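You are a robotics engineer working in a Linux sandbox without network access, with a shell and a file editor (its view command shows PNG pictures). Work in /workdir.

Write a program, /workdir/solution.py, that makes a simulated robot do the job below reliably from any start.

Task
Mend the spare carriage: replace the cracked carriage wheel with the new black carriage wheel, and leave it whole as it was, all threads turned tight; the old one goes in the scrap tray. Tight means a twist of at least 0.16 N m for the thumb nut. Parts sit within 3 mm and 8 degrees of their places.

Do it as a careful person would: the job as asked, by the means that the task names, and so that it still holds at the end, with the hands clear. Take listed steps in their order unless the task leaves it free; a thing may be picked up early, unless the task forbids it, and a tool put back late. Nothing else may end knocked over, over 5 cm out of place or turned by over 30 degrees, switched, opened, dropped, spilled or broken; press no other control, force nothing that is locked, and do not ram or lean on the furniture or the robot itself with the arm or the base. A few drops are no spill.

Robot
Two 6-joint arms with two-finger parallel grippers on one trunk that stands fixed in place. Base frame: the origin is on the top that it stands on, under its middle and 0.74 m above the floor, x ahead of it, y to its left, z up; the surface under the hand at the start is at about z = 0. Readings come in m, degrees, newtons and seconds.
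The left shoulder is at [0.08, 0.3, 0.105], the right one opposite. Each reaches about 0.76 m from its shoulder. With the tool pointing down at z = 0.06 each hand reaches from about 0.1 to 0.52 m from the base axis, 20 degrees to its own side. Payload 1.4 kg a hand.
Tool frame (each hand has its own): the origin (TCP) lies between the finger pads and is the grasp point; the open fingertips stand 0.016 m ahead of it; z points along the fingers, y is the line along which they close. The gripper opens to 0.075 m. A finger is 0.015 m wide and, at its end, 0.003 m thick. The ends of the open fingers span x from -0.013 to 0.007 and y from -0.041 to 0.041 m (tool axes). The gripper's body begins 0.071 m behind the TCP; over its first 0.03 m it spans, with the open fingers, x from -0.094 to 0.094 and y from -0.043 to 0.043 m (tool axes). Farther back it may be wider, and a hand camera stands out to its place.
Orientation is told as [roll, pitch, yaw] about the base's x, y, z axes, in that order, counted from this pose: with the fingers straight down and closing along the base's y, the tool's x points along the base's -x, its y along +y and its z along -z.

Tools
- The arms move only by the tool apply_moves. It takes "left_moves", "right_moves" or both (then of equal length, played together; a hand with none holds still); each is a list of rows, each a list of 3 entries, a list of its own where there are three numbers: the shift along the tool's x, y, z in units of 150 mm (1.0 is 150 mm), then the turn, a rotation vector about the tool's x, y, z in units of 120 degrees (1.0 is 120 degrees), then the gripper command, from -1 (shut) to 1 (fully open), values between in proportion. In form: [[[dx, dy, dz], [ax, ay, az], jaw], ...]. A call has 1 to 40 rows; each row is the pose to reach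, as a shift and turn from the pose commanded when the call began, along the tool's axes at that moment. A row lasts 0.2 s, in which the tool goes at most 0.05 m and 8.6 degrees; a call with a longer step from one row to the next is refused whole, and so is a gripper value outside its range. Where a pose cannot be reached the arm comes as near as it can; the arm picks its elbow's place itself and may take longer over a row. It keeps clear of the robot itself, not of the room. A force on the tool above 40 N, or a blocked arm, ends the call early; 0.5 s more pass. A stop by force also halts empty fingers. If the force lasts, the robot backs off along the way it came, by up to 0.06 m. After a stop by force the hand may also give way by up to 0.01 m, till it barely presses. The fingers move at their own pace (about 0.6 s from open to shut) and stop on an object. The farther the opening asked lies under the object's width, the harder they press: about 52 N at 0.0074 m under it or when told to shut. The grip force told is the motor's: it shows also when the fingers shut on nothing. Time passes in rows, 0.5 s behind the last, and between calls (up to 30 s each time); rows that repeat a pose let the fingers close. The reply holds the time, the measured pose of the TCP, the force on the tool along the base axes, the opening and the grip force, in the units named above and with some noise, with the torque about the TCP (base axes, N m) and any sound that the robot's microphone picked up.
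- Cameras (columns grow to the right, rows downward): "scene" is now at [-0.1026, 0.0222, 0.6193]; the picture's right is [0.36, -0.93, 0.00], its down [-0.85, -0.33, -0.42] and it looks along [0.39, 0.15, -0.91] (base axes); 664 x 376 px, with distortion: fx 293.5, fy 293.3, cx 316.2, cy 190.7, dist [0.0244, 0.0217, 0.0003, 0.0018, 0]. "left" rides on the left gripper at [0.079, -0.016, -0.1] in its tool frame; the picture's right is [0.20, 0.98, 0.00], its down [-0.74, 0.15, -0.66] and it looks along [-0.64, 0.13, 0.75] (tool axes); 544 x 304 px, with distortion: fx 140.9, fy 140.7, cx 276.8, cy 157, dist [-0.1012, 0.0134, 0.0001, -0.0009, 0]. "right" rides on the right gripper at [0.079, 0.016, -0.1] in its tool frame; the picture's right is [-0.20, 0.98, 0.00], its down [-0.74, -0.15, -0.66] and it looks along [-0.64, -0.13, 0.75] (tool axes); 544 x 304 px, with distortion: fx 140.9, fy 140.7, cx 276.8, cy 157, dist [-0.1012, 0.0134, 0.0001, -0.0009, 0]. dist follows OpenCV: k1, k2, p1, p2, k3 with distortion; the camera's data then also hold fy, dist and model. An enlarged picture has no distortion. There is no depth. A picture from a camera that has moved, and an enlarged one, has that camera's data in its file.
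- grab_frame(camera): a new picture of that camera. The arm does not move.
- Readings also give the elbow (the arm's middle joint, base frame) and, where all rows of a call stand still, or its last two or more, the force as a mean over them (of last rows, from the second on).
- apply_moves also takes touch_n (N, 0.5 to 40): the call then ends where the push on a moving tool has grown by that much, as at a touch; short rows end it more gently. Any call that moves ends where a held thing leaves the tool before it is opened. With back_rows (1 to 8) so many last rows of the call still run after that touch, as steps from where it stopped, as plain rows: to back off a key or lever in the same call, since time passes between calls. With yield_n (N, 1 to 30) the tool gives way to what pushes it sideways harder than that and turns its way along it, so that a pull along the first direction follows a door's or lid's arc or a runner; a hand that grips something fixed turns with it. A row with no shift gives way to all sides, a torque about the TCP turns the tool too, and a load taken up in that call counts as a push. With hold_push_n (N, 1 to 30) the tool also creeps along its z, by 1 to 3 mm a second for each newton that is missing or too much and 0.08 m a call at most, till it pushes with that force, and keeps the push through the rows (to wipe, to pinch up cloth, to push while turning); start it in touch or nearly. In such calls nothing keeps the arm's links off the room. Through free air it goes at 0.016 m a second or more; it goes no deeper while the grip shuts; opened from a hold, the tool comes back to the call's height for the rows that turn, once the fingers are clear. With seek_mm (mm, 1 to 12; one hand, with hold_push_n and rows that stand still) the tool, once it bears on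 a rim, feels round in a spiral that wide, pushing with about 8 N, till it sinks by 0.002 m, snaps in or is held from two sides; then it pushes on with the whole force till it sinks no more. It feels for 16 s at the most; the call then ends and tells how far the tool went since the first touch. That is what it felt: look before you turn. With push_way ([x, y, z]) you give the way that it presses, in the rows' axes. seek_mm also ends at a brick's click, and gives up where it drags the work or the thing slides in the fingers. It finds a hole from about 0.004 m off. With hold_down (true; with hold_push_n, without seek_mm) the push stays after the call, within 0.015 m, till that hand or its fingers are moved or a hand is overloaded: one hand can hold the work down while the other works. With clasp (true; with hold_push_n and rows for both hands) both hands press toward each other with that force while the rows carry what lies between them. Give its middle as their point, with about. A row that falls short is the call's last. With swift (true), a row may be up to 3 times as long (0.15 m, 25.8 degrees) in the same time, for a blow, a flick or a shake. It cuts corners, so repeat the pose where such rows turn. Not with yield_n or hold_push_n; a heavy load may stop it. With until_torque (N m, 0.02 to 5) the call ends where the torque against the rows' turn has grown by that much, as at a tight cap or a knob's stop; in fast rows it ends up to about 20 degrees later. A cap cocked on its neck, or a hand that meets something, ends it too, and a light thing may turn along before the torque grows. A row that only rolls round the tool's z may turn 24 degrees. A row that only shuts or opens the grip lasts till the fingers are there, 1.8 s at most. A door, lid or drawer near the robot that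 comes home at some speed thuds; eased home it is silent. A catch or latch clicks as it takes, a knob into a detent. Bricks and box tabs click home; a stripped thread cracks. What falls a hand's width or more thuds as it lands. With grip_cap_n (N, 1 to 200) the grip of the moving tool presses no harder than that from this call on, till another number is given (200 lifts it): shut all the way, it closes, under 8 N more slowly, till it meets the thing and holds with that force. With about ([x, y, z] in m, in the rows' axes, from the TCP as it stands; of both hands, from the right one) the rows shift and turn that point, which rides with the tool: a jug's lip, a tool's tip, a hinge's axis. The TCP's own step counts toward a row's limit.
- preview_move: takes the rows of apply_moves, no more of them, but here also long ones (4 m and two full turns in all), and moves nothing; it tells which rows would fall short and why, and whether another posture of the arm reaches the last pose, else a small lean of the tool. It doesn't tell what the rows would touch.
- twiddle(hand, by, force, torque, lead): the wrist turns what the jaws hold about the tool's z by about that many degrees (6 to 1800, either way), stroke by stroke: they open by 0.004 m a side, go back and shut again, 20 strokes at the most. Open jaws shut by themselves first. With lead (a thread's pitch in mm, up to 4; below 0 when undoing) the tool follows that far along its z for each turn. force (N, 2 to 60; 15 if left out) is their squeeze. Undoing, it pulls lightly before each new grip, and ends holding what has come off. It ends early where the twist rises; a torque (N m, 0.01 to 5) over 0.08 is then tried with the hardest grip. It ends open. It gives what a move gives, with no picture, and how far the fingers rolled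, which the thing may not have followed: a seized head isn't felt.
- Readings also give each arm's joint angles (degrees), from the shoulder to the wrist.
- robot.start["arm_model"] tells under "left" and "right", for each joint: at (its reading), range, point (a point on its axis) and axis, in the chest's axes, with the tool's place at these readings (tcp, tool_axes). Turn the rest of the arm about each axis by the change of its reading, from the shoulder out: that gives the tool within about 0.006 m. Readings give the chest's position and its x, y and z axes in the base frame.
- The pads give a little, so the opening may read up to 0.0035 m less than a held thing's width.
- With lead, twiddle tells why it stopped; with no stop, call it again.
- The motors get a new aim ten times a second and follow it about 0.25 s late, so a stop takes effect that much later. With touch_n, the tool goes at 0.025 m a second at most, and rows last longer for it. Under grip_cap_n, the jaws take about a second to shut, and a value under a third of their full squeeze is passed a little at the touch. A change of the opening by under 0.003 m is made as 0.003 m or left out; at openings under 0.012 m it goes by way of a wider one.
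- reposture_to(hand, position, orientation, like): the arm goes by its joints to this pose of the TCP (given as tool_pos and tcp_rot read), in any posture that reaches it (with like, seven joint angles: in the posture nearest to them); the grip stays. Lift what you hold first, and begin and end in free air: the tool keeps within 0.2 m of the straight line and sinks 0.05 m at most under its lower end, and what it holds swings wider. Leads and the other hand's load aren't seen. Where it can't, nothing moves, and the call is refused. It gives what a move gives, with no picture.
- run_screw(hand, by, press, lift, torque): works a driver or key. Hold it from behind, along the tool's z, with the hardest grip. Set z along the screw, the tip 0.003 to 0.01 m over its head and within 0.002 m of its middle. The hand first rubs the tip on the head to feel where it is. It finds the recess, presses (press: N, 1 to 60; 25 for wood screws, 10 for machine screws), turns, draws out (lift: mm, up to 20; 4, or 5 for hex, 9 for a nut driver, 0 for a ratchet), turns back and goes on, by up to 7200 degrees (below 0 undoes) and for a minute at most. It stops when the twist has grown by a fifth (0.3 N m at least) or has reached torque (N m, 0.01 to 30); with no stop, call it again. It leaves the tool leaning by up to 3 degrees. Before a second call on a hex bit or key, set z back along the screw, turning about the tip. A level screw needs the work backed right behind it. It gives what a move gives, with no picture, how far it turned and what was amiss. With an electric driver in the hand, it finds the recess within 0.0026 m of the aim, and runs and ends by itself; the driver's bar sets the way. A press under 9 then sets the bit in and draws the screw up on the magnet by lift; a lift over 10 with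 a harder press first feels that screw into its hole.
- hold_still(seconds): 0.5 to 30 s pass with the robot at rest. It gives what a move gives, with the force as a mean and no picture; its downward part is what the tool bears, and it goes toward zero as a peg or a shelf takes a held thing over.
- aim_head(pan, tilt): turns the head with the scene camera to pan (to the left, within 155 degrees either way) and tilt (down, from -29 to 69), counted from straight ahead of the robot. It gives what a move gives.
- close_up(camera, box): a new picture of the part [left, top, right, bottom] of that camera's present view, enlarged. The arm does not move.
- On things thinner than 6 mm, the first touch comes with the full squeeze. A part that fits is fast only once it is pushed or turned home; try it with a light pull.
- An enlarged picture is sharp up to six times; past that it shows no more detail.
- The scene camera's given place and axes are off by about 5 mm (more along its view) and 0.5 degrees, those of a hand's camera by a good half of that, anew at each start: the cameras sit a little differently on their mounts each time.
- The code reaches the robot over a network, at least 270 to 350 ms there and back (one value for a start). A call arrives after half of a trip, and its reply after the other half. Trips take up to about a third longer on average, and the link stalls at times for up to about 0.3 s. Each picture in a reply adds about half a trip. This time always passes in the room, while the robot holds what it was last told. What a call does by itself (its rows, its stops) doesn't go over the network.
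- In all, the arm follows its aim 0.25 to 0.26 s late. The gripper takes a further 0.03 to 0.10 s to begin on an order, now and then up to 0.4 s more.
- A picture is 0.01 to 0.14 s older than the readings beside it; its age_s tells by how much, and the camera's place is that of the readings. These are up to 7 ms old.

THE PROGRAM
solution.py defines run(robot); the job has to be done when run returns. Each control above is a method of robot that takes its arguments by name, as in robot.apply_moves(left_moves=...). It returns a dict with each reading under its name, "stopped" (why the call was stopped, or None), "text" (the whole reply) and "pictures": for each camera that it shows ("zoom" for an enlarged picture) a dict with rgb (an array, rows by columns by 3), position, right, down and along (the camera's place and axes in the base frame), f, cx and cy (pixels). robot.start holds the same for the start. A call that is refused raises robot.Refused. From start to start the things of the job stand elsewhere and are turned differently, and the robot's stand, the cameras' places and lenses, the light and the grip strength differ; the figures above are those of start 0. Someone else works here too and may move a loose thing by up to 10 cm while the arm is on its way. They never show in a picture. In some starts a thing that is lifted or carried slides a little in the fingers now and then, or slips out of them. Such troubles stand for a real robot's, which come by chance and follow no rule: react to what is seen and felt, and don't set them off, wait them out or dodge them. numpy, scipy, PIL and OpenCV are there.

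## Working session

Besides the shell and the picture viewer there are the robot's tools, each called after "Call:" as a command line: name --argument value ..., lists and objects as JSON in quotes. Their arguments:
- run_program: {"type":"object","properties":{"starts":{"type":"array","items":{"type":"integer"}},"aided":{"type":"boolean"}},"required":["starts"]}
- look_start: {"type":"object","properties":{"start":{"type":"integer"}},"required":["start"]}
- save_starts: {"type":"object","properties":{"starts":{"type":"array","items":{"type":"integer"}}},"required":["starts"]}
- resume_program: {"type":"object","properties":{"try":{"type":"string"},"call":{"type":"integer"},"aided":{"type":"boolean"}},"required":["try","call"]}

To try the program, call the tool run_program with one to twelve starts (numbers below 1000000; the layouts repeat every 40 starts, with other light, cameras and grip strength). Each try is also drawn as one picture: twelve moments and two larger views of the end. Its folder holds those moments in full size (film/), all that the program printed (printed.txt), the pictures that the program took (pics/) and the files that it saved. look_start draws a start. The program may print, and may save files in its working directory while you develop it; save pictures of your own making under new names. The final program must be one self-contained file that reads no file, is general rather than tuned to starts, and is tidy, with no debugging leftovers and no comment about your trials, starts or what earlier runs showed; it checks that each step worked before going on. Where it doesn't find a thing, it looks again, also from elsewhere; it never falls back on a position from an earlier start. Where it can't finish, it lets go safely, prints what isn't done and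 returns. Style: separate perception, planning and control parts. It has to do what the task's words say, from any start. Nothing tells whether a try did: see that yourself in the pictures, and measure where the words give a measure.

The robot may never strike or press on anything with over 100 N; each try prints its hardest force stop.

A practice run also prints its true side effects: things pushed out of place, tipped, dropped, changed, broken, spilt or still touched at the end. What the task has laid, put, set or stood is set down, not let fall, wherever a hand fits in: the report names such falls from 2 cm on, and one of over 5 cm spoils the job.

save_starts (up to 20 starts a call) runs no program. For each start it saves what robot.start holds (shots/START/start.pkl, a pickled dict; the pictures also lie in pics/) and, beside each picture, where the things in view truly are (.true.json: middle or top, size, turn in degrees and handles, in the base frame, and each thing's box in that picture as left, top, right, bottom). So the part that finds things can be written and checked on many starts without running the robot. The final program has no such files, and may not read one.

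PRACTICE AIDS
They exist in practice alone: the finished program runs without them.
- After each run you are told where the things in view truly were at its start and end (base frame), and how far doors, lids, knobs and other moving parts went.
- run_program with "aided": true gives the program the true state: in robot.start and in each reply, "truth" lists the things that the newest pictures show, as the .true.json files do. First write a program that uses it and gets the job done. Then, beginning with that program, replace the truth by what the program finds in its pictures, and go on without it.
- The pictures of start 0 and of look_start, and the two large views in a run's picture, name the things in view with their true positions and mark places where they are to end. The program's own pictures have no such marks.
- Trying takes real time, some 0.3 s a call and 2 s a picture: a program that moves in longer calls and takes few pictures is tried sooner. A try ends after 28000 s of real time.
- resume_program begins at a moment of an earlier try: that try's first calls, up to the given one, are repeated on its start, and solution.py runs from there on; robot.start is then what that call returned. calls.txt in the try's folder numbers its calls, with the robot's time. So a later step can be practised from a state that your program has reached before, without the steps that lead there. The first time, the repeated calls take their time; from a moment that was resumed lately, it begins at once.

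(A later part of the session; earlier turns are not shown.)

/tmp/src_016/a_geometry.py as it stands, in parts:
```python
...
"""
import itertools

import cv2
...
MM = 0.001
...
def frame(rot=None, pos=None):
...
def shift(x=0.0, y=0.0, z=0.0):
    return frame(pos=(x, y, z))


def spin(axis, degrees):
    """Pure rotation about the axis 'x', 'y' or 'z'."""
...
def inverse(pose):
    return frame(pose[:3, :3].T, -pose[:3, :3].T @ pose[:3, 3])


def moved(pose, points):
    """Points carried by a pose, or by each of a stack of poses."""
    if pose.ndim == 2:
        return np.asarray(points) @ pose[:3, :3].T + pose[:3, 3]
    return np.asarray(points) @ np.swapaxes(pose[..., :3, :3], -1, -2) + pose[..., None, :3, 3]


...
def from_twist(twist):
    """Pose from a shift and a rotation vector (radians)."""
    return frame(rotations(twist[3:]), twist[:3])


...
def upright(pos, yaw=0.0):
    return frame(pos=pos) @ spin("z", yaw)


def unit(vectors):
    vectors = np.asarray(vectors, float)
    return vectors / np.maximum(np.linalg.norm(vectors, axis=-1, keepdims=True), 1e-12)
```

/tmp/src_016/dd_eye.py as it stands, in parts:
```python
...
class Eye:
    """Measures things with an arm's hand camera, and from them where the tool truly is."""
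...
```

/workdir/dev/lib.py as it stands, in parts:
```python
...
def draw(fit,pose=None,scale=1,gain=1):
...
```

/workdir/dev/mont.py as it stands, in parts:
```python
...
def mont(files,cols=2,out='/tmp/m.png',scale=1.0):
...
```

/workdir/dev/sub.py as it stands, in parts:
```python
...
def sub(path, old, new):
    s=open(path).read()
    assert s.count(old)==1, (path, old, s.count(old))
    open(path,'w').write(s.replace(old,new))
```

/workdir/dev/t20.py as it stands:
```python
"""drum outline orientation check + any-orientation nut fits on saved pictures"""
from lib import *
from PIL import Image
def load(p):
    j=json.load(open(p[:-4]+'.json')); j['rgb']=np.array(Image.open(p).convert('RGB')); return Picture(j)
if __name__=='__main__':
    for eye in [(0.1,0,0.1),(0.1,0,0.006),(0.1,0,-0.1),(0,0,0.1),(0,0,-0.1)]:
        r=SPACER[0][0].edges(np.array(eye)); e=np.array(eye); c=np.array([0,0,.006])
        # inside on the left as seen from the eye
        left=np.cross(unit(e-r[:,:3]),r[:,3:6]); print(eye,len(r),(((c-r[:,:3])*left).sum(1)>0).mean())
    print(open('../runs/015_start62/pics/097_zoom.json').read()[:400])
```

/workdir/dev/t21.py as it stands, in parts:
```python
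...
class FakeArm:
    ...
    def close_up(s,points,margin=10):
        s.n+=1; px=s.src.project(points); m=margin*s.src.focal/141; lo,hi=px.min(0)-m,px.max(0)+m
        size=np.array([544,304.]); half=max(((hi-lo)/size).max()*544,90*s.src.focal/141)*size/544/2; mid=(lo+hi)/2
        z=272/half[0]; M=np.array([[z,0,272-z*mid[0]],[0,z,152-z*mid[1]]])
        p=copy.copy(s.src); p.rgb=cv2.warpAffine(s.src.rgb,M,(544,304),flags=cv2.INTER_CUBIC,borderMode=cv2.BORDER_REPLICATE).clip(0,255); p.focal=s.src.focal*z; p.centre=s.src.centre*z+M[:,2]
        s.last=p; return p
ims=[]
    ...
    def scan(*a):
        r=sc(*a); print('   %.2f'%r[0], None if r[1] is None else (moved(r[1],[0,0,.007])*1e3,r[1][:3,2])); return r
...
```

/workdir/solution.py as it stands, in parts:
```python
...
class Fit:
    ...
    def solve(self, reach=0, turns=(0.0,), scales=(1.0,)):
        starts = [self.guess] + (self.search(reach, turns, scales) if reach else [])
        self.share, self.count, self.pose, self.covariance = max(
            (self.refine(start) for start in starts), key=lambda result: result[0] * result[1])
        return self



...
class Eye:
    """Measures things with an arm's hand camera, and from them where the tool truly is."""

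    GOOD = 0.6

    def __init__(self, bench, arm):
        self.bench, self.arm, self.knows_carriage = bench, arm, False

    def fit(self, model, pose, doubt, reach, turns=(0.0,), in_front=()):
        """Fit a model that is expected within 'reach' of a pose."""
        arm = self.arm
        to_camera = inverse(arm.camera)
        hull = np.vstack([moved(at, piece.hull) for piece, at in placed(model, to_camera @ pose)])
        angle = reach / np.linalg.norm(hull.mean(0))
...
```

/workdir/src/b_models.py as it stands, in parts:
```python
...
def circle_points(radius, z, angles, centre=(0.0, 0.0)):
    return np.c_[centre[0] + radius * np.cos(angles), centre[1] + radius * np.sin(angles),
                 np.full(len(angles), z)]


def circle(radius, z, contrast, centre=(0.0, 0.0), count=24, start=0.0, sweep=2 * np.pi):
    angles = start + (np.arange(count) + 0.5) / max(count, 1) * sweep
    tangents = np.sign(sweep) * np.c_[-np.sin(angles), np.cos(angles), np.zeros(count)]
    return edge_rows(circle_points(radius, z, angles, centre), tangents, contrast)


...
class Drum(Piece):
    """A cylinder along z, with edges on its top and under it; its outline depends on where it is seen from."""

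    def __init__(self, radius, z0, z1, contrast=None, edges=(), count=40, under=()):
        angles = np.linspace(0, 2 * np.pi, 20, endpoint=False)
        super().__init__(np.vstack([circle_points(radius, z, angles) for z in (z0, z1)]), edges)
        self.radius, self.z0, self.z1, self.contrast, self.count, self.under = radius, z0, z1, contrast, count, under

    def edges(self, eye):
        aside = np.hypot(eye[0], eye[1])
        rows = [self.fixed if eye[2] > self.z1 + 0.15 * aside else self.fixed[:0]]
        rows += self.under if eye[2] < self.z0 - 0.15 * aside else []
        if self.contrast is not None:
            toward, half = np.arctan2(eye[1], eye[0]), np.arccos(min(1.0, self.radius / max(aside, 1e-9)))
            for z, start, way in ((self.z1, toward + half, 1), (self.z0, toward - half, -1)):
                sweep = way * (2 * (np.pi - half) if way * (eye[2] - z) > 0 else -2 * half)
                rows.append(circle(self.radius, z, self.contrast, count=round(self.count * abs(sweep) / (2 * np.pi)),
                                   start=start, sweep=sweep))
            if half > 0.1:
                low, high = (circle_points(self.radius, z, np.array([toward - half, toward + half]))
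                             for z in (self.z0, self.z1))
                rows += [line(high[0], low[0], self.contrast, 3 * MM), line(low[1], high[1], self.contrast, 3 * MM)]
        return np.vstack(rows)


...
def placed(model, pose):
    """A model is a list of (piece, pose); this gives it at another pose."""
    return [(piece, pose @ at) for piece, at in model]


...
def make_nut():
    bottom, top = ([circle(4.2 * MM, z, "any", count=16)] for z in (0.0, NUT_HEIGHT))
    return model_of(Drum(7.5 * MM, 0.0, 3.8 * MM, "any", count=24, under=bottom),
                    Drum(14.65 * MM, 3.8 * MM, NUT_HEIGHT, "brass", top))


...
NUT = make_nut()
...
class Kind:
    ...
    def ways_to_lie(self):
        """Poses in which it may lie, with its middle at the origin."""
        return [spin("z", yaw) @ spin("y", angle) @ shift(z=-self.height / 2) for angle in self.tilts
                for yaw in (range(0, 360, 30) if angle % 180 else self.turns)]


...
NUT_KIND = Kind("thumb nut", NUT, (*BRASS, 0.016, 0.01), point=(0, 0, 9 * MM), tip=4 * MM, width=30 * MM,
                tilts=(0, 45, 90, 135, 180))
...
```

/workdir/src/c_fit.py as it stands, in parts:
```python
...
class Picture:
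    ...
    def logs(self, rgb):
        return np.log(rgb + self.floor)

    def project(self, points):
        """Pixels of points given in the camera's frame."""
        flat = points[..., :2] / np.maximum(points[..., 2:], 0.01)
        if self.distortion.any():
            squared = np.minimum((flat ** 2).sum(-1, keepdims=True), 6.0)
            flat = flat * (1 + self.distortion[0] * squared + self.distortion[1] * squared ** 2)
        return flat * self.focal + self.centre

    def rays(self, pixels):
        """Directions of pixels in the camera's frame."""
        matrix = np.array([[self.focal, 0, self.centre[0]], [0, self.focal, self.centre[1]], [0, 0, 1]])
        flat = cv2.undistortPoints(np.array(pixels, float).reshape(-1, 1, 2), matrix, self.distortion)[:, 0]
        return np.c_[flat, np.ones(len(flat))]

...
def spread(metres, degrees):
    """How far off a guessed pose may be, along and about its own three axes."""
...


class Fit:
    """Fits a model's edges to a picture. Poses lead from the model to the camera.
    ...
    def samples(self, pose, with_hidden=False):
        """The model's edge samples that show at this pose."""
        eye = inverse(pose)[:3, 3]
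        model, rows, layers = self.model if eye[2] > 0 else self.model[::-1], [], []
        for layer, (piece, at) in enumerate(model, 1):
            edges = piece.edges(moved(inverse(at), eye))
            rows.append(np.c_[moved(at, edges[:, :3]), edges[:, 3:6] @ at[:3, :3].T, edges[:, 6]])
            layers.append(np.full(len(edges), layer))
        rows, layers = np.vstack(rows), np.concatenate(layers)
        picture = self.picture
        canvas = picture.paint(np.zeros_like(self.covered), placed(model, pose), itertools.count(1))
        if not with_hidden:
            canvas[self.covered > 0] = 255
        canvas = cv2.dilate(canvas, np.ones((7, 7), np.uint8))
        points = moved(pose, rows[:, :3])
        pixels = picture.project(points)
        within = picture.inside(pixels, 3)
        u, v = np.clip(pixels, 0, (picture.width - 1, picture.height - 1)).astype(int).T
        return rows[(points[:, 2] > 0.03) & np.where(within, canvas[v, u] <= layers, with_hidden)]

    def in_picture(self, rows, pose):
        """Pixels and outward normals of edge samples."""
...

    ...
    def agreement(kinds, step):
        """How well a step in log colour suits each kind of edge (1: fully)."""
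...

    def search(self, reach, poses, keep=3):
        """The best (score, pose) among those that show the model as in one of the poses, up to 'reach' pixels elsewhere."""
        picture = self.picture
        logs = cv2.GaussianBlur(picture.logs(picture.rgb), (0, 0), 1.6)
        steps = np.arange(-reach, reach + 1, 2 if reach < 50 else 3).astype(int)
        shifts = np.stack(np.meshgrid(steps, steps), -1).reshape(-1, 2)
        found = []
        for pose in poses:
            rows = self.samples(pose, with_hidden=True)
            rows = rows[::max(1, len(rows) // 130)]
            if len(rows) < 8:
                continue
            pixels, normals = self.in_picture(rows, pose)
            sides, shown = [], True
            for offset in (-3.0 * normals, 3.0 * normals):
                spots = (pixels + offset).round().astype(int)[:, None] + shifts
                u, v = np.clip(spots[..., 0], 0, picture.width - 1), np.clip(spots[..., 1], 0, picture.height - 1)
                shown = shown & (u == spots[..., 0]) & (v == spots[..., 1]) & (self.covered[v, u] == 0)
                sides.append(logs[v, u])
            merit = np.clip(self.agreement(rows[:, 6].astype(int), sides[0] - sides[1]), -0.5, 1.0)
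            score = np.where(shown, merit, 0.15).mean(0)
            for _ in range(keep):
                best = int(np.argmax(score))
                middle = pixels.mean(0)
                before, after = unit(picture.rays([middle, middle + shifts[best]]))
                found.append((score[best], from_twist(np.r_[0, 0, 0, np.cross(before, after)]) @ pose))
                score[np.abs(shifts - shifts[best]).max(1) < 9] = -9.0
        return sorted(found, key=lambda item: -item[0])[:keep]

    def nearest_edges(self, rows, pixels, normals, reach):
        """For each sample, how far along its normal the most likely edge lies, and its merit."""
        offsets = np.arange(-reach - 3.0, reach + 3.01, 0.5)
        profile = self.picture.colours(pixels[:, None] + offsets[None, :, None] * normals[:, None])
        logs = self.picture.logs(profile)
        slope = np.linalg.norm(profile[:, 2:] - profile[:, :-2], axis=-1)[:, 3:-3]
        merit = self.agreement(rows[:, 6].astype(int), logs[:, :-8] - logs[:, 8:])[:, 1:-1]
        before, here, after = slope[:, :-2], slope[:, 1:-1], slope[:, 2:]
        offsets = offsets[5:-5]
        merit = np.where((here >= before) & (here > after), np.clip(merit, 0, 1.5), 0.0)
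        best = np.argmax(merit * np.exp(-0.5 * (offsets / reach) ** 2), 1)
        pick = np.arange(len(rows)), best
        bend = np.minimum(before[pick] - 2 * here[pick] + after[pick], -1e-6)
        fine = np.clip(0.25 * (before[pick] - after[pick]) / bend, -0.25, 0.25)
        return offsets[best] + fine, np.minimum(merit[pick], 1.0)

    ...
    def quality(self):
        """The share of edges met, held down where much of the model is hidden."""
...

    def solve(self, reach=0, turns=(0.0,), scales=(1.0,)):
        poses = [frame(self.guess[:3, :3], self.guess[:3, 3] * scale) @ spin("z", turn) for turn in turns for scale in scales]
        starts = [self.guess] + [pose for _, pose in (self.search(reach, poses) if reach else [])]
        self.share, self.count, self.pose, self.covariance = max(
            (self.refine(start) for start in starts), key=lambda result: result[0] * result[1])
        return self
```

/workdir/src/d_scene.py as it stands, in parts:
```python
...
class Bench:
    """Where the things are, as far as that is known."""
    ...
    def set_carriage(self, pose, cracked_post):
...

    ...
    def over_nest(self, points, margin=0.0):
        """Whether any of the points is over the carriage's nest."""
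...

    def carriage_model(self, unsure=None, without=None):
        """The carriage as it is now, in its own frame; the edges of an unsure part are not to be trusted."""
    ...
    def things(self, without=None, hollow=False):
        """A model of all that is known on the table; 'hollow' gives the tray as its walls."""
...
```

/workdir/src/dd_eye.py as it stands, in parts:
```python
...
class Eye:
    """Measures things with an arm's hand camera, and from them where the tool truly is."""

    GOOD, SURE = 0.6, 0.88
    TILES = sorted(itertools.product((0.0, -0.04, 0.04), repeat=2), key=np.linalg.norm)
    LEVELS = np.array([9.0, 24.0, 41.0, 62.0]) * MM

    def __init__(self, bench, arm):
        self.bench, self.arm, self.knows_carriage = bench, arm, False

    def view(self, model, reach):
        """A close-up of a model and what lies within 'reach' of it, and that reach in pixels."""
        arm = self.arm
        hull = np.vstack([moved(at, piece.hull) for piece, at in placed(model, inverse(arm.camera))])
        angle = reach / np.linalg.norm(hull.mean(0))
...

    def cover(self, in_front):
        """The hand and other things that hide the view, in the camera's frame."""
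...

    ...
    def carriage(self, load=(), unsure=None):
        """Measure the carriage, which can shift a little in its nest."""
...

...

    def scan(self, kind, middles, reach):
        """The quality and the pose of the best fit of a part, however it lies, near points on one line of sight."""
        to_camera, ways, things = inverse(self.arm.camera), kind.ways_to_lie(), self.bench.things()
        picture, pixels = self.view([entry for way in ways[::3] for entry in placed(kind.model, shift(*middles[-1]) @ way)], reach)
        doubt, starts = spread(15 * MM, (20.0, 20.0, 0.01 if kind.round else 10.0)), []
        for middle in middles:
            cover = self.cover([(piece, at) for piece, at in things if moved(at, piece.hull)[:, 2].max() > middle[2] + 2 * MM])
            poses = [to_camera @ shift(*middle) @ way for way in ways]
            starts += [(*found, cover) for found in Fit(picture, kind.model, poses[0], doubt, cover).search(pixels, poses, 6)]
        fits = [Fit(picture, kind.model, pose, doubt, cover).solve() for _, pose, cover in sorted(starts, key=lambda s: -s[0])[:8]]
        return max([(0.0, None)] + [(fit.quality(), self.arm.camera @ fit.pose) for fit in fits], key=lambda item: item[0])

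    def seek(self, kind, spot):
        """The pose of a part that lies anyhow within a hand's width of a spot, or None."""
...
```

```bash
cd /workdir/dev && sed -i 's/        s.last=p; return p/        p.height,p.width=304,544; return p/' t21.py && python3 t21.py 096 101 103 105 112 141
```

```text
   0.52 (array([ 344.72, -108.16,   21.27]), array([-0.09,  0.5 , -0.86]))
   0.57 (array([ 354.97, -120.27,    6.91]), array([ 0.45,  0.67, -0.59]))
   0.31 (array([299.03, -46.9 ,  53.62]), array([ 1.  , -0.01,  0.08]))
   0.30 (array([246.63, -75.66,   0.04]), array([ 0.86, -0.47, -0.2 ]))
   0.52 (array([330.8 , -77.09,  59.99]), array([ 0.74, -0.2 ,  0.64]))
   0.36 (array([ 300.73, -117.88,   30.05]), array([ 0.99, -0.14, -0.04]))
   0.54 (array([285.52, -20.16,  46.41]), array([ 0.99, -0.  ,  0.11]))
   0.61 (array([339.93, -85.12,  43.16]), array([ 0.73, -0.14,  0.67]))
   0.46 (array([339.08, -91.49,  44.27]), array([ 0.18,  0.67, -0.72]))
   0.33 (array([347.49, -15.61,  73.4 ]), array([-0.61, -0.33, -0.72]))
096 0.86 10 53.5s None
   0.59 (array([325.46, -79.1 ,  74.51]), array([0.84, 0.52, 0.15]))
   0.38 (array([315.66, -84.89,  69.05]), array([-0.29, -0.46, -0.84]))
   0.26 (array([301.22, -36.27,  67.08]), array([ 0.  , -0.85, -0.53]))
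   0.32 (array([250.31, -68.87,  53.97]), array([ 0.87,  0.48, -0.13]))
   0.70 (array([335.94, -69.07,  52.29]), array([ 0.72, -0.35,  0.6 ]))
   0.65 (array([335.63, -68.73,  53.06]), array([ 0.7 , -0.32,  0.64]))
   0.48 (array([ 278.87, -104.02,   53.4 ]), array([0.98, 0.  , 0.22]))
   0.28 (array([297.69,   7.96,  23.17]), array([-0.57,  0.82,  0.02]))
   0.41 (array([ 349.83, -114.7 ,   77.27]), array([-0.73, -0.02, -0.68]))
   0.66 (array([334.81, -70.22,  56.85]), array([-0.73, -0.05, -0.68]))
   0.60 (array([333.5 , -69.77,  53.97]), array([ 0.68, -0.08,  0.72]))
101 0.91 11 51.1s None
   0.59 (array([325.49, -78.7 ,  74.49]), array([0.82, 0.55, 0.17]))
   0.39 (array([318.54, -84.87,  64.39]), array([-0.26, -0.61, -0.75]))
   0.27 (array([315.5 ,  -2.58,  37.35]), array([0.03, 0.94, 0.35]))
   0.37 (array([281.72, -42.31,  32.82]), array([ 0.99, -0.01,  0.12]))
   0.69 (array([332.93, -71.21,  58.44]), array([ 0.75, -0.32,  0.58]))
   0.63 (array([331.62, -71.92,  62.11]), array([ 0.68, -0.37,  0.63]))
   0.51 (array([ 278.38, -106.41,   51.37]), array([ 0.97, -0.  ,  0.24]))
   0.26 (array([287.64, -38.61,  70.38]), array([ 0.  , -0.85, -0.53]))
   0.39 (array([ 350.11, -126.38,   65.17]), array([-0.56,  0.28, -0.78]))
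   0.73 (array([335.18, -70.09,  54.89]), array([ 0.75, -0.29,  0.6 ]))
   0.70 (array([334.81, -70.31,  55.14]), array([ 0.72, -0.29,  0.62]))
103 0.91 11 49.0s None
   0.66 (array([324.89, -78.81,  74.16]), array([0.87, 0.47, 0.14]))
   0.60 (array([323.83, -79.21,  76.24]), array([0.86, 0.5 , 0.08]))
   0.43 (array([315.02, -87.89,  73.09]), array([ 0.02, -0.6 , -0.8 ]))
   0.33 (array([287.76, -38.77,  65.19]), array([ 0.04, -0.73, -0.68]))
   0.38 (array([280.  , -85.21,  38.24]), array([ 0.99, -0.03,  0.17]))
   0.70 (array([334.54, -70.68,  57.81]), array([ 0.68, -0.31,  0.67]))
   0.68 (array([333.61, -70.93,  59.26]), array([ 0.68, -0.35,  0.65]))
   0.52 (array([279.06, -97.77,  46.32]), array([ 0.96, -0.  ,  0.26]))
   0.30 (array([290.02, -33.96,  58.03]), array([ 0.07, -0.73, -0.68]))
   0.35 (array([ 344.53, -110.38,   69.71]), array([-0.55, -0.3 , -0.78]))
   0.64 (array([336.59, -70.3 ,  54.62]), array([ 0.68, -0.3 ,  0.67]))
   0.68 (array([334.96, -69.73,  56.69]), array([ 0.68, -0.38,  0.63]))
105 0.90 12 44.7s None
   0.49 (array([327.47, -64.82,  65.65]), array([-0.54, -0.3 , -0.79]))
   0.39 (array([315.06, -82.5 ,  69.44]), array([-0.46, -0.3 , -0.84]))
   0.31 (array([359.41, -35.38,  36.9 ]), array([-0.52,  0.86,  0.02]))
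   0.30 (array([250.97, -70.03,  54.88]), array([ 0.84,  0.52, -0.12]))
   0.91 (array([337.11, -65.07,  57.65]), array([ 0.66, -0.75, -0.02]))
   0.71 (array([339.4 , -62.61,  55.63]), array([ 0.76, -0.65, -0.03]))
   0.45 (array([ 281.91, -102.2 ,   39.19]), array([0.98, 0.  , 0.18]))
   0.37 (array([282.14, -46.3 ,  33.94]), array([0.99, 0.  , 0.11]))
   0.43 (array([ 370.41, -114.63,   50.47]), array([ 0.8 , -0.59,  0.1 ]))
   0.77 (array([338.4 , -63.77,  56.6 ]), array([ 0.69, -0.72, -0.04]))
   0.69 (array([338.71, -63.11,  56.99]), array([ 0.74, -0.67, -0.03]))
112 0.92 11 41.2s None
   0.51 (array([320.86, -81.27,  82.39]), array([ 0.99, -0.03,  0.14]))
   0.37 (array([318.78, -80.16,  63.19]), array([-0.34, -0.31, -0.89]))
   0.30 (array([325.77, -58.56,  68.71]), array([-0.07,  1.  , -0.07]))
   0.42 (array([281.66, -56.26,  35.76]), array([ 0.98, -0.  ,  0.18]))
   0.85 (array([339.78, -64.7 ,  55.23]), array([ 0.66, -0.75, -0.01]))
   0.70 (array([342.61, -64.75,  54.76]), array([-0.8 ,  0.59,  0.06]))
   0.51 (array([ 281.4 , -104.25,   40.4 ]), array([ 0.97, -0.  ,  0.24]))
   0.49 (array([277.85, -54.39,  54.02]), array([ 0.97, -0.  ,  0.25]))
   0.34 (array([ 344.29, -110.87,   70.78]), array([-0.54,  0.39, -0.75]))
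   0.67 (array([341.12, -62.65,  54.46]), array([ 0.75, -0.65, -0.07]))
   0.69 (array([337.39, -64.45,  56.97]), array([ 0.8 , -0.6 ,  0.03]))
141 0.91 11 39.6s NoneTraceback (most recent call last):
  File "/workdir/dev/t21.py", line 27, in <module>
    mont(ims,3)
    ~~~~^^^^^^^
  File "/workdir/dev/mont.py", line 5, in mont
    h=max(i.shape[0] for i in ims);w=max(i.shape[1] for i in ims)
ValueError: max() iterable argument is empty
```

View /tmp/m.png

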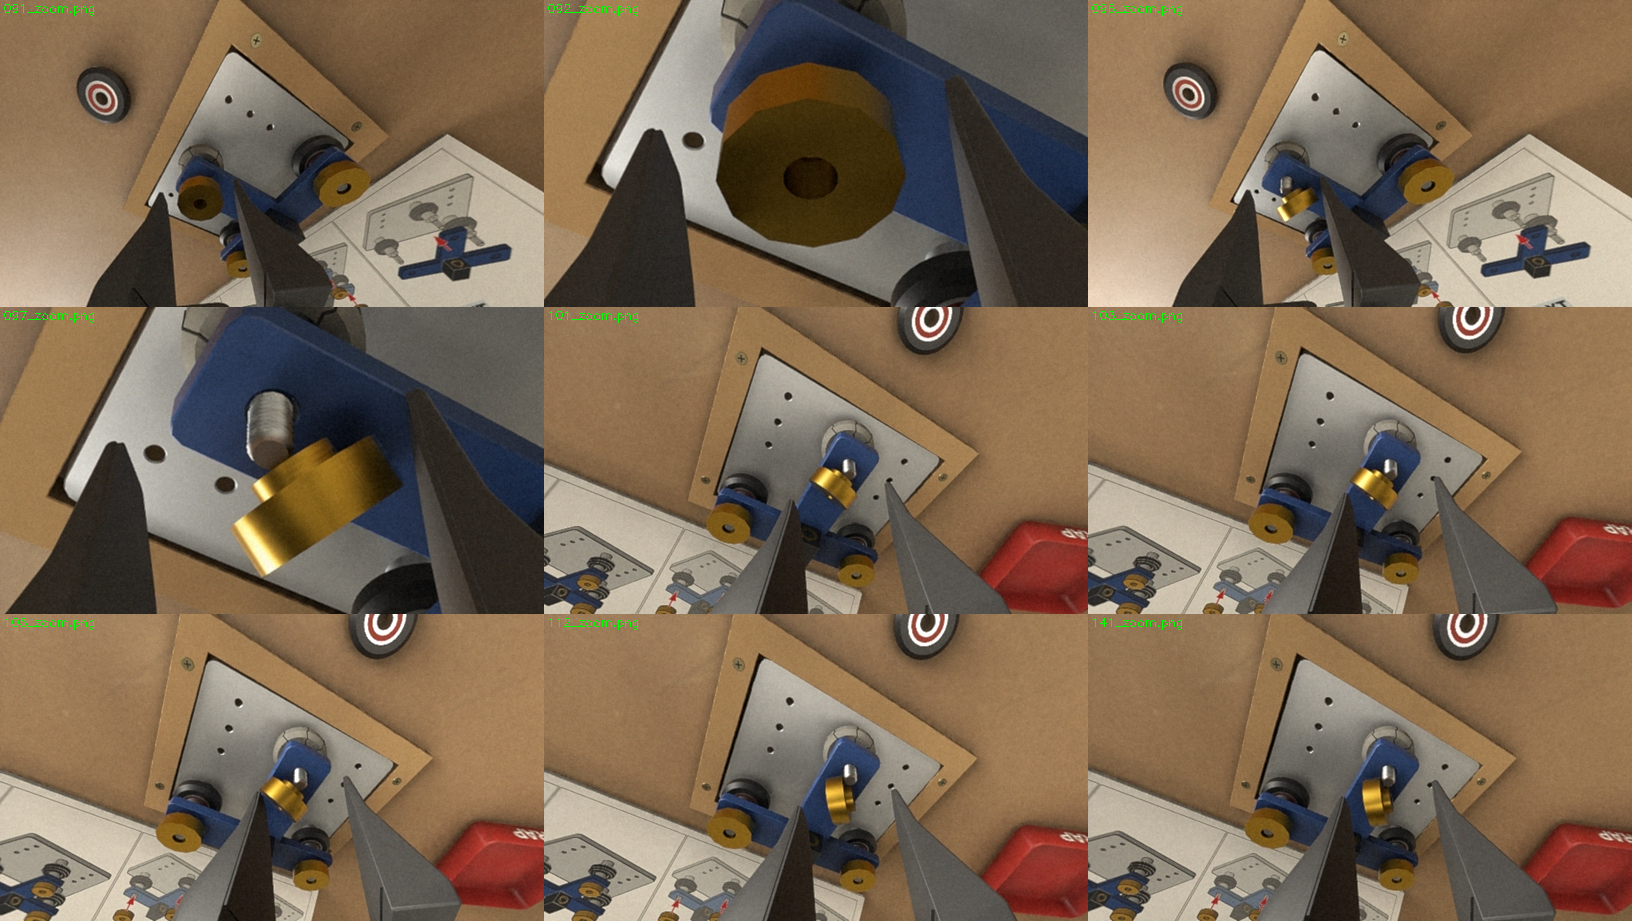

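```bash
cd /workdir/dev && cat > t22.py <<'EOF'
import sys; names=sys.argv[1:]; sys.argv=sys.argv[:1]
src=open('t21.py').read().split('ims=[]')[0]; exec(src)
ims=[]
for n in names:
    arm=FakeArm(f'../runs/015_start62/pics/{n}_zoom.png'); b=Bench(); b.set_carriage(upright([.359,-.069,0],0),0); b.nuts[0].place='lost'
    f=Fit(arm.src,b.carriage_model(),inverse(arm.camera)@b.carriage,spread(.02,6)).solve(60,(-8,-4,0,4,8))
    arm.camera=b.carriage@inverse(f.pose); eye=Eye(b,arm); t=time.time()
    mid=np.array([.333,-.066,.066]) if n in('112','141') else np.array([.330,-.073,.066])
    q,pose=eye.scan(NUT_KIND,[mid],.008); print(n,q,moved(pose,[0,0,.007])*1e3,pose[:3,2],time.time()-t)
    p,px=eye.view(placed(NUT,pose),.008); cover=eye.cover([(piece, at) for piece, at in b.things() if moved(at, piece.hull)[:, 2].max() > .068])
    ff=Fit(p,NUT,inverse(arm.camera)@pose,spread(.01,5),cover); ims.append(draw(ff))
mont(ims,3)
EOF
python3 t22.py 096 101 103 105 112 141
```

```text
096 0.47435897435897434 [335.77 -70.46  64.24] [ 0.6  -0.8   0.03] 0.7473430633544922
101 0.5063291139240507 [323.81 -70.72  64.84] [-0.04  1.   -0.01] 0.6470963954925537
103 0.4931506849315068 [332.32 -71.72  58.49] [ 0.73 -0.11  0.68] 0.6620986461639404
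105 0.6111111111111112 [332.78 -71.52  61.5 ] [ 0.57 -0.35  0.75] 0.6976442337036133
112 0.6835443037974683 [337.82 -63.47  58.34] [ 0.75 -0.66 -0.02] 0.6369919776916504
141 0.6329113924050633 [336.7  -65.87  59.1 ] [ 0.78 -0.63  0.01] 0.6110131740570068
```

View /tmp/m.png

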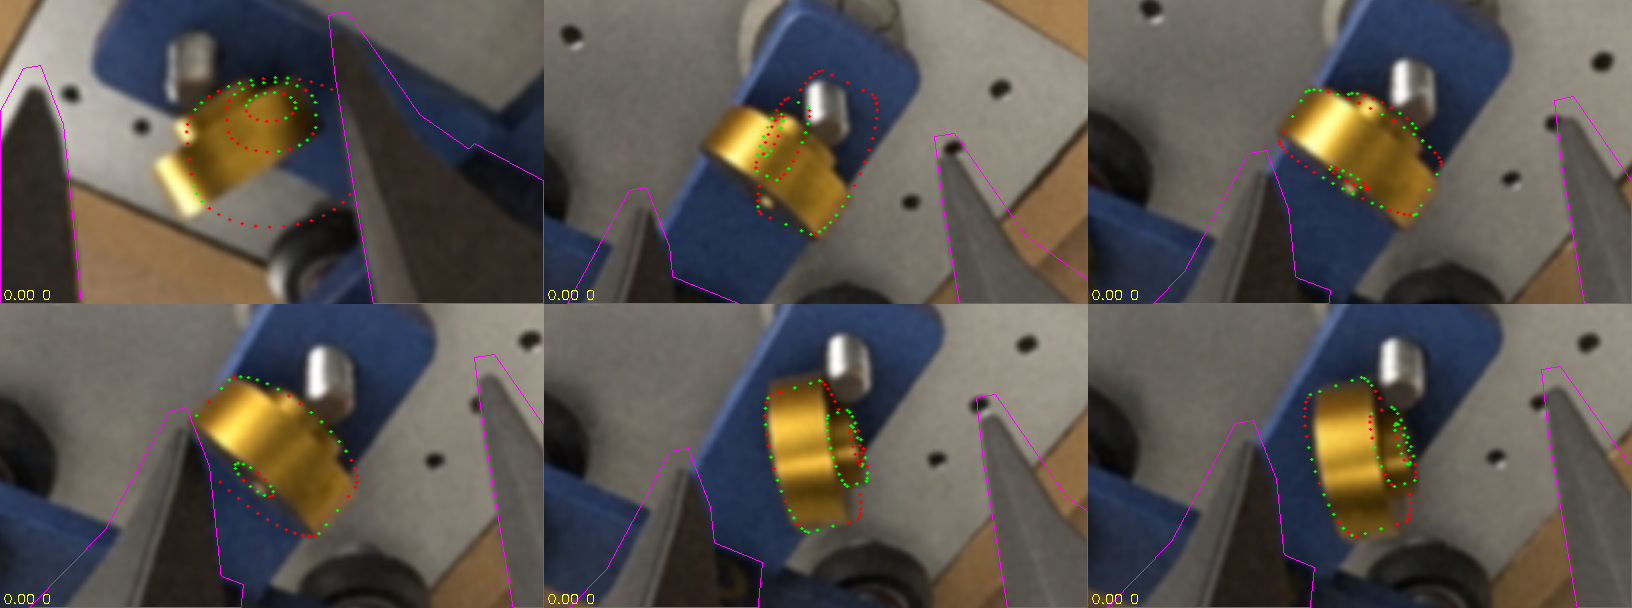

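```bash
cd /workdir/dev && cat > /tmp/e3.py <<'EOF'
from sub import sub
B='src/b_models.py'
sub(B,'''    """A cylinder along z, with edges on its top and under it; its outline depends on where it is seen from."""

    def __init__(self, radius, z0, z1, contrast=None, edges=(), count=40, under=()):
        angles = np.linspace(0, 2 * np.pi, 20, endpoint=False)
        super().__init__(np.vstack([circle_points(radius, z, angles) for z in (z0, z1)]), edges)
        self.radius, self.z0, self.z1, self.contrast, self.count, self.under = radius, z0, z1, contrast, count, under
''','''    """A cylinder along z, with edges on its top and under it; its outline depends on where it is seen from.

    Seen at a slope below 'glare', an end mirrors its surroundings and only its near rim shows.
    """

    def __init__(self, radius, z0, z1, contrast=None, edges=(), count=40, under=(), glare=0.0):
        angles = np.linspace(0, 2 * np.pi, 20, endpoint=False)
        super().__init__(np.vstack([circle_points(radius, z, angles) for z in (z0, z1)]), edges)
        self.radius, self.z0, self.z1, self.contrast = radius, z0, z1, contrast
        self.count, self.under, self.glare = count, under, glare
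''')
sub(B,'''                sweep = way * (2 * (np.pi - half) if way * (eye[2] - z) > 0 else -2 * half)
                rows.append(circle(self.radius, z, self.contrast, count=round(self.count * abs(sweep) / (2 * np.pi)),
                                   start=start, sweep=sweep))
''','''                beyond = way * (eye[2] - z)
                sweep = way * (2 * (np.pi - half) if beyond > self.glare * aside else -2 * half)
                rows.append(circle(self.radius, z, "any" if 0 < beyond < self.glare * aside else self.contrast,
                                   count=round(self.count * abs(sweep) / (2 * np.pi)), start=start, sweep=sweep))
''')
sub(B,'''"brass", top))''','''"brass", top, glare=0.45))''')
sub(B,'''        """Poses in which it may lie, with its middle at the origin."""
        return [spin("z", yaw) @ spin("y", angle) @ shift(z=-self.height / 2) for angle in self.tilts
                for yaw in (range(0, 360, 30) if angle % 180 else self.turns)]
''','''        """Poses in which it may lie on a level."""
        return [spin("z", yaw) @ self.tipped(angle) for angle in self.tilts
                for yaw in (range(0, 360, 30) if angle % 180 else self.turns)]

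    def tipped(self, angle):
        """Its pose when tipped about y, with its middle over the origin and its lowest point level with that."""
        pose = spin("y", angle) @ shift(z=-self.height / 2)
        return shift(z=-moved(pose, self.hull)[:, 2].min() * bool(angle) + self.height / 2 * (not angle)) @ pose
''')
C='src/c_fit.py'
sub(C,'''        model, rows, layers = self.model if eye[2] > 0 else self.model[::-1], [], []
''','''        from_above = moved(inverse(self.model[0][1]), eye)[2] > 0
        model, rows, layers = self.model if from_above else self.model[::-1], [], []
''')
s=open(C).read()
a=s.index('    def search(self'); b=s.index('    def nearest_edges(')
s=s[:a]+'''    def scores(self, rows, pixels, normals):
        """How well edge samples suit the picture when they lie at each of several sets of pixels."""
        picture, sides, shown = self.picture, [], True
        for offset in (-3.0 * normals, 3.0 * normals):
            spots = (pixels + offset[:, None]).round().astype(int)
            u, v = np.clip(spots[..., 0], 0, picture.width - 1), np.clip(spots[..., 1], 0, picture.height - 1)
            shown = shown & (u == spots[..., 0]) & (v == spots[..., 1]) & (self.covered[v, u] == 0)
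            sides.append(picture.soft_logs[v, u])
        merit = np.clip(self.agreement(rows[:, 6].astype(int), sides[0] - sides[1]), -0.5, 1.0)
        return np.where(shown, merit, 0.15).mean(0)

    def search(self, reach, turns, scales, keep=3):
        """The best poses among those that show the model up to 'reach' pixels elsewhere."""
        steps = np.arange(-reach, reach + 1, 2 if reach < 50 else 3).astype(int)
        shifts = np.stack(np.meshgrid(steps, steps), -1).reshape(-1, 2)
        found = []
        for turn, scale in itertools.product(turns, scales):
            pose = frame(self.guess[:3, :3], self.guess[:3, 3] * scale) @ spin("z", turn)
            rows = self.samples(pose, with_hidden=True)
            rows = rows[::max(1, len(rows) // 130)]
            if len(rows) < 8:
                continue
            pixels, normals = self.in_picture(rows, pose)
            score, middle = self.scores(rows, pixels[:, None] + shifts, normals), pixels.mean(0)
            for _ in range(keep):
                best = int(np.argmax(score))
                before, after = unit(self.picture.rays([middle, middle + shifts[best]]))
                found.append((score[best], from_twist(np.r_[0, 0, 0, np.cross(before, after)]) @ pose))
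                score[np.abs(shifts - shifts[best]).max(1) < 9] = -9.0
        return [pose for _, pose in sorted(found, key=lambda item: -item[0])[:keep]]

    def slide(self, reach):
        """Shift the guess along its own x and y, by up to 'reach', to where it suits best; gives the score there."""
        steps = np.arange(-reach, reach, 3.5 * np.linalg.norm(self.guess[:3, 3]) / self.picture.focal)
        shifts = np.stack(np.meshgrid(steps, steps, 0.0), -1).reshape(-1, 3)
        rows = self.samples(self.guess, with_hidden=True)
        rows = rows[::max(1, len(rows) // 30)]
        points = moved(self.guess, rows[:, :3])[:, None] + shifts @ self.guess[:3, :3].T
        score = self.scores(rows, self.picture.project(points), self.in_picture(rows, self.guess)[1])
        self.guess = self.guess @ shift(*shifts[np.argmax(score)])
        return score.max()

'''+s[b:]
open(C,'w').write(s)
sub(C,'''        poses = [frame(self.guess[:3, :3], self.guess[:3, 3] * scale) @ spin("z", turn) for turn in turns for scale in scales]
        starts = [self.guess] + [pose for _, pose in (self.search(reach, poses) if reach else [])]
''','''        starts = [self.guess] + (self.search(reach, turns, scales) if reach else [])
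''')
sub(C,'''    def project(self, points):''','''    @functools.cached_property
    def soft_logs(self):
        return cv2.GaussianBlur(self.logs(self.rgb), (0, 0), 1.6)

    def project(self, points):''')
sub('src/a_geometry.py','import itertools\n','import functools\nimport itertools\n')
sub(B,'''        pose = spin("y", angle) @ shift(z=-self.height / 2)
        return shift(z=-moved(pose, self.hull)[:, 2].min() * bool(angle) + self.height / 2 * (not angle)) @ pose
''','''        pose = spin("y", angle) @ shift(z=-self.height / 2)
        return shift(z=-moved(pose, self.hull)[:, 2].min() if angle else self.height / 2) @ pose
''')
E='src/dd_eye.py'
s=open(E).read()
a=s.index('    def scan(')
s=s[:a]+'''    def seek(self, kind, spot, reach=0.06):
        """The pose of a part that lies anyhow, on anything, within 'reach' of a spot; or None."""
        camera, things, tries = self.arm.camera, self.bench.things(), []
        levels = self.LEVELS if self.bench.over_nest([spot], reach) else self.LEVELS[:1]
        picture, _ = self.view([entry for z in levels for entry in placed(kind.model, shift(*spot[:2], z))], 0.8 * reach)
        doubt = spread((0.01, 0.01, 4 * MM), (10.0, 10.0, 20.0))
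        for z, way in itertools.product(levels, kind.ways_to_lie()):
            higher = [(piece, at) for piece, at in things if moved(at, piece.hull)[:, 2].max() > z + 10 * MM]
            fit = Fit(picture, placed(kind.model, way), inverse(camera) @ shift(*spot[:2], z), doubt, self.cover(higher))
            tries.append((fit.slide(reach), fit, higher))
        tries = sorted(tries, key=lambda item: -item[0])[:24]
        tries = sorted(tries, key=lambda item: -item[1].solve().quality())[:5]
        best = max((self.fit(fit.model, camera @ fit.pose, doubt, 0.0, in_front=higher) for _, fit, higher in tries),
                   key=Fit.quality)
        return camera @ best.pose @ best.model[0][1] if best.quality() > self.GOOD else None
'''
open(E,'w').write(s)
sub(E,'''    GOOD, SURE = 0.6, 0.88
    TILES = sorted(itertools.product((0.0, -0.04, 0.04), repeat=2), key=np.linalg.norm)
    LEVELS = np.array([9.0, 24.0, 41.0, 62.0]) * MM
''','''    GOOD = 0.6
    LEVELS = np.array([4.0, 20.0, 34.0, 51.0, 63.0]) * MM
''')
EOF
PYTHONPATH=/workdir/dev python3 /tmp/e3.py; cat > t22.py <<'EOF'
import sys; names=sys.argv[1:]; sys.argv=sys.argv[:1]
src=open('t21.py').read().split('ims=[]')[0]; exec(src)
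ims=[]
for n in names:
    arm=FakeArm(f'../runs/015_start62/pics/{n}_zoom.png'); b=Bench(); b.set_carriage(upright([.359,-.069,0],0),0); b.nuts[0].place='lost'
    f=Fit(arm.src,b.carriage_model(),inverse(arm.camera)@b.carriage,spread(.02,6)).solve(60,(-8,-4,0,4,8))
    arm.camera=b.carriage@inverse(f.pose); eye=Eye(b,arm); t=time.time()
    fits=[]; ft=eye.fit
    def fit(*a,**k):
        f=ft(*a,**k); fits.append(f); P=arm.camera@f.pose@f.model[0][1]; print('   %.2f'%f.quality(),moved(P,[0,0,.007])*1e3,P[:3,2]); return f
    eye.fit=fit
    pose=eye.seek(NUT_KIND,np.array([.319,-.069,0])); print(n,pose is not None,time.time()-t)
    ims.append(draw(max(fits,key=Fit.quality)))
mont(ims,3)
EOF
python3 t22.py 096 101 103 105 112 141
```

```text
   0.45 [329.64 -91.19  46.04] [ 0.59  0.72 -0.36]
   0.26 [332.25 -82.57  68.96] [ 0.34  0.69 -0.64]
   0.27 [ 283.04 -102.39   46.65] [-1.    0.07  0.  ]
   0.27 [ 351.74 -108.91   36.46] [ 0.13  0.62 -0.77]
   0.25 [ 338.27 -122.18   18.34] [-0.54 -0.81  0.21]
096 False 5.0003662109375
   0.42 [349.38 -44.82  78.24] [-0.75  0.04 -0.66]
   0.29 [359.42 -34.25  63.23] [ 0.62 -0.09  0.78]
   0.39 [359.24 -30.84  66.51] [-0.73  0.04 -0.69]
   0.07 [350.66 -24.72  78.59] [-0.76 -0.19 -0.62]
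   0.33 [352.73 -34.08  76.02] [ 0.63 -0.37  0.68]
101 False 4.92379355430603
   0.52 [345.72 -48.43  79.36] [-0.71  0.01 -0.7 ]
   0.36 [355.78 -30.58  68.  ] [-0.69  0.09 -0.72]
   0.40 [322.23 -65.44  78.69] [-0.15  0.98  0.11]
   0.28 [360.21 -33.12  63.23] [ 0.47 -0.17  0.87]
   0.23 [349.   -24.66  65.27] [-0.3   0.95  0.07]
103 False 5.332457065582275
   0.39 [356.25 -38.86  60.6 ] [ 0.7  -0.04  0.72]
   0.33 [324.24 -69.62  82.05] [ 0.04 -0.91 -0.41]
   0.35 [350.95 -38.97  78.26] [0.75 0.28 0.6 ]
   0.34 [321.63 -67.72  83.57] [-0.05  0.99  0.13]
   0.17 [355.38 -31.2   76.09] [-0.69  0.45 -0.57]
105 False 5.189634084701538
   0.39 [350.73 -42.77  75.89] [-0.71  0.07 -0.7 ]
   0.23 [351.49 -32.27  74.44] [ 0.56 -0.46  0.69]
   0.33 [359.45 -24.    66.02] [-0.71  0.06 -0.7 ]
   0.18 [360.72 -20.03  63.53] [ 0.63 -0.51  0.58]
   0.20 [351.57 -33.24  75.42] [0.48 0.38 0.79]
112 False 5.046148777008057
   0.31 [358.36 -34.4   61.31] [ 0.63 -0.06  0.77]
   0.27 [350.62 -36.02  76.21] [ 0.59 -0.36  0.72]
   0.19 [335.38 -41.83  66.43] [-0.81  0.16 -0.57]
   0.29 [351.61 -36.05  78.81] [-0.69 -0.03 -0.72]
   0.30 [348.48 -43.74  75.91] [ 0.54 -0.13  0.83]
141 False 5.165020704269409
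```

View /tmp/m.png

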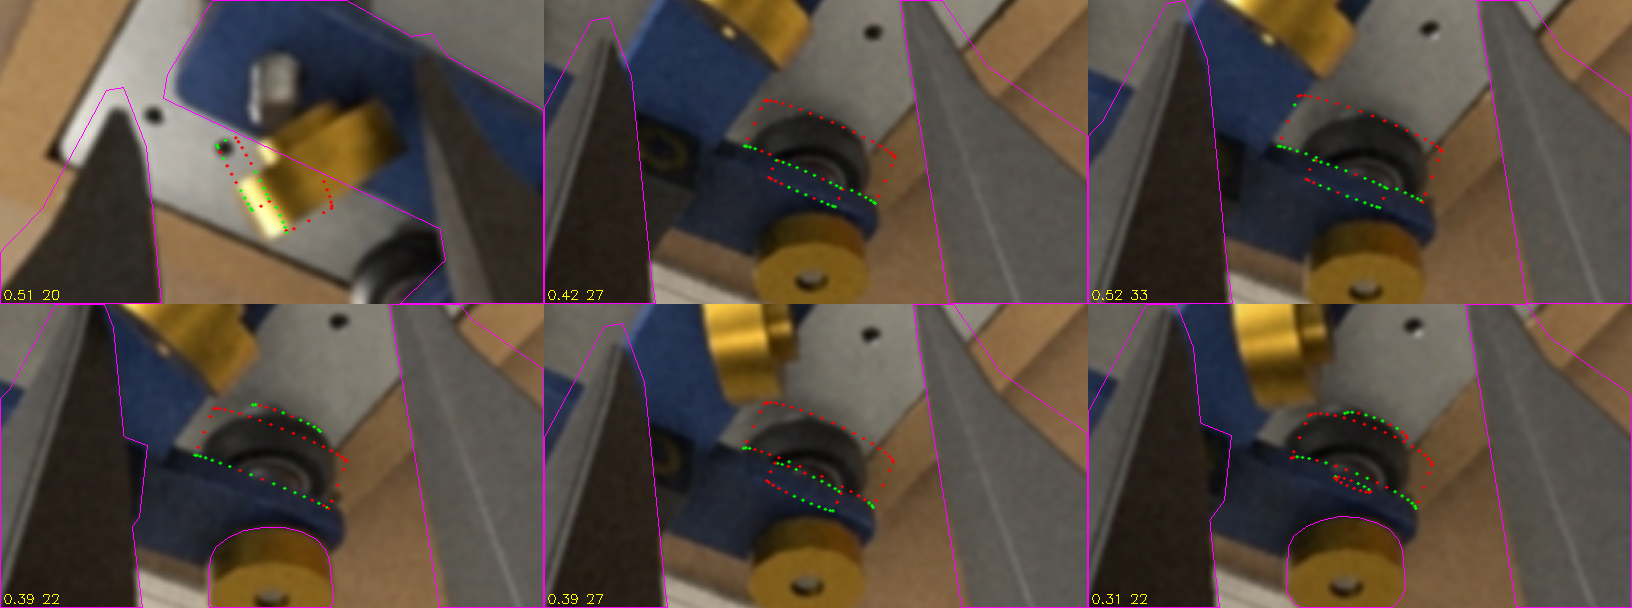

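```bash
cd /workdir/dev && cat > t23.py <<'EOF'
import sys; names=sys.argv[1:]; sys.argv=sys.argv[:1]
src=open('t21.py').read().split('ims=[]')[0]; exec(src)
ims=[]
for n in names:
    arm=FakeArm(f'../runs/015_start62/pics/{n}_zoom.png'); b=Bench(); b.set_carriage(upright([.359,-.069,0],0),0); b.nuts[0].place='lost'
    f=Fit(arm.src,b.carriage_model(),inverse(arm.camera)@b.carriage,spread(.02,6)).solve(60,(-8,-4,0,4,8))
    arm.camera=b.carriage@inverse(f.pose); eye=Eye(b,arm); t=time.time()
    spot=np.array([.333,-.069,0]); pic,_=eye.view(placed(NUT,shift(.333,-.069,.05)),.048); print(n,pic.focal,arm.camera[:3,3])
    doubt = spread((0.01, 0.01, 4 * MM), (10.0, 10.0, 20.0)); T=[]
    for z in (.034,.051,.063):
      for way in NUT_KIND.ways_to_lie():
        f=Fit(pic,placed(NUT,way),inverse(arm.camera)@shift(*spot[:2],z),doubt,eye.cover([])); T.append((f.slide(.02),f))
    T=sorted(T,key=lambda x:-x[0])[:20]
    for s,f in T: f.solve()
    T=sorted(T,key=lambda x:-x[1].quality())[:4]
    for s,f in T:
        P=arm.camera@f.pose@f.model[0][1]; print('   %.2f %.2f'%(s,f.quality()),moved(P,[0,0,.007])*1e3,P[:3,2])
    im=draw(T[0][1],scale=3); c=(pic.project(moved(T[0][1].pose,[0,0,.015]))*3).astype(int); ims.append(im[max(c[1]-150,0):c[1]+150,max(c[0]-200,0):c[0]+200])
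mont(ims,3)
EOF
python3 t23.py 096 101 103 105 112 141
```

```text
096 370.75448478038606 [0.28 0.   0.18]
   0.61 0.41 [322.23 -93.07  78.81] [ 0.    0.76 -0.65]
   0.63 0.38 [333.79 -81.17  68.56] [ 0.25  0.72 -0.65]
   0.57 0.37 [319.49 -90.23  66.8 ] [-0.75 -0.   -0.67]
   0.59 0.35 [341.11 -84.32  45.86] [ 0.26 -0.77  0.58]
101 426.6483270214047 [ 0.25 -0.11  0.21]
   0.59 0.41 [336.56 -52.29  78.34] [-0.65  0.36 -0.67]
   0.63 0.40 [333.93 -57.51  47.88] [-0.05 -1.   -0.02]
   0.62 0.40 [323.47 -66.56  65.82] [-0.19 -0.98  0.04]
   0.62 0.40 [333.93 -55.    47.92] [-0.05  0.99 -0.13]
103 403.055485564579 [ 0.25 -0.11  0.19]
   0.65 0.47 [334.76 -57.51  49.  ] [-0.06 -1.    0.  ]
   0.71 0.44 [340.52 -59.44  48.79] [-0.86  0.49 -0.12]
   0.62 0.42 [323.   -62.31  65.06] [ 0.08 -0.99  0.1 ]
   0.64 0.35 [348.94 -45.05  47.03] [-0.73  0.39 -0.56]
105 377.8936498143993 [ 0.25 -0.11  0.18]
   0.72 0.43 [341.93 -57.38  64.41] [-0.78  0.63  0.02]
   0.73 0.43 [342.88 -60.74  48.06] [-0.79  0.61 -0.07]
   0.67 0.42 [353.7  -55.73  49.17] [ 0.19  0.98 -0.02]
   0.65 0.42 [339.94 -57.17  47.12] [-0.15 -0.99  0.  ]
112 418.7360674405637 [ 0.25 -0.11  0.2 ]
   0.63 0.51 [334.82 -63.21  77.82] [ 0.7  -0.7   0.12]
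   0.64 0.45 [347.12 -51.44  46.68] [ 0.06 -0.98  0.17]
   0.70 0.43 [347.74 -55.12  47.59] [-0.04  0.99 -0.11]
   0.66 0.34 [343.48 -60.14  48.99] [-0.77  0.63 -0.14]
141 403.7961371212525 [ 0.25 -0.11  0.19]
   0.67 0.53 [344.42 -61.74  48.09] [-0.76  0.63  0.14]
   0.68 0.48 [330.88 -59.65  78.15] [-0.05  0.98  0.17]
   0.65 0.46 [339.74 -50.37  78.35] [-0.67  0.23 -0.71]
   0.67 0.44 [351.24 -56.18  67.05] [ 0.1  -0.67 -0.73]
```

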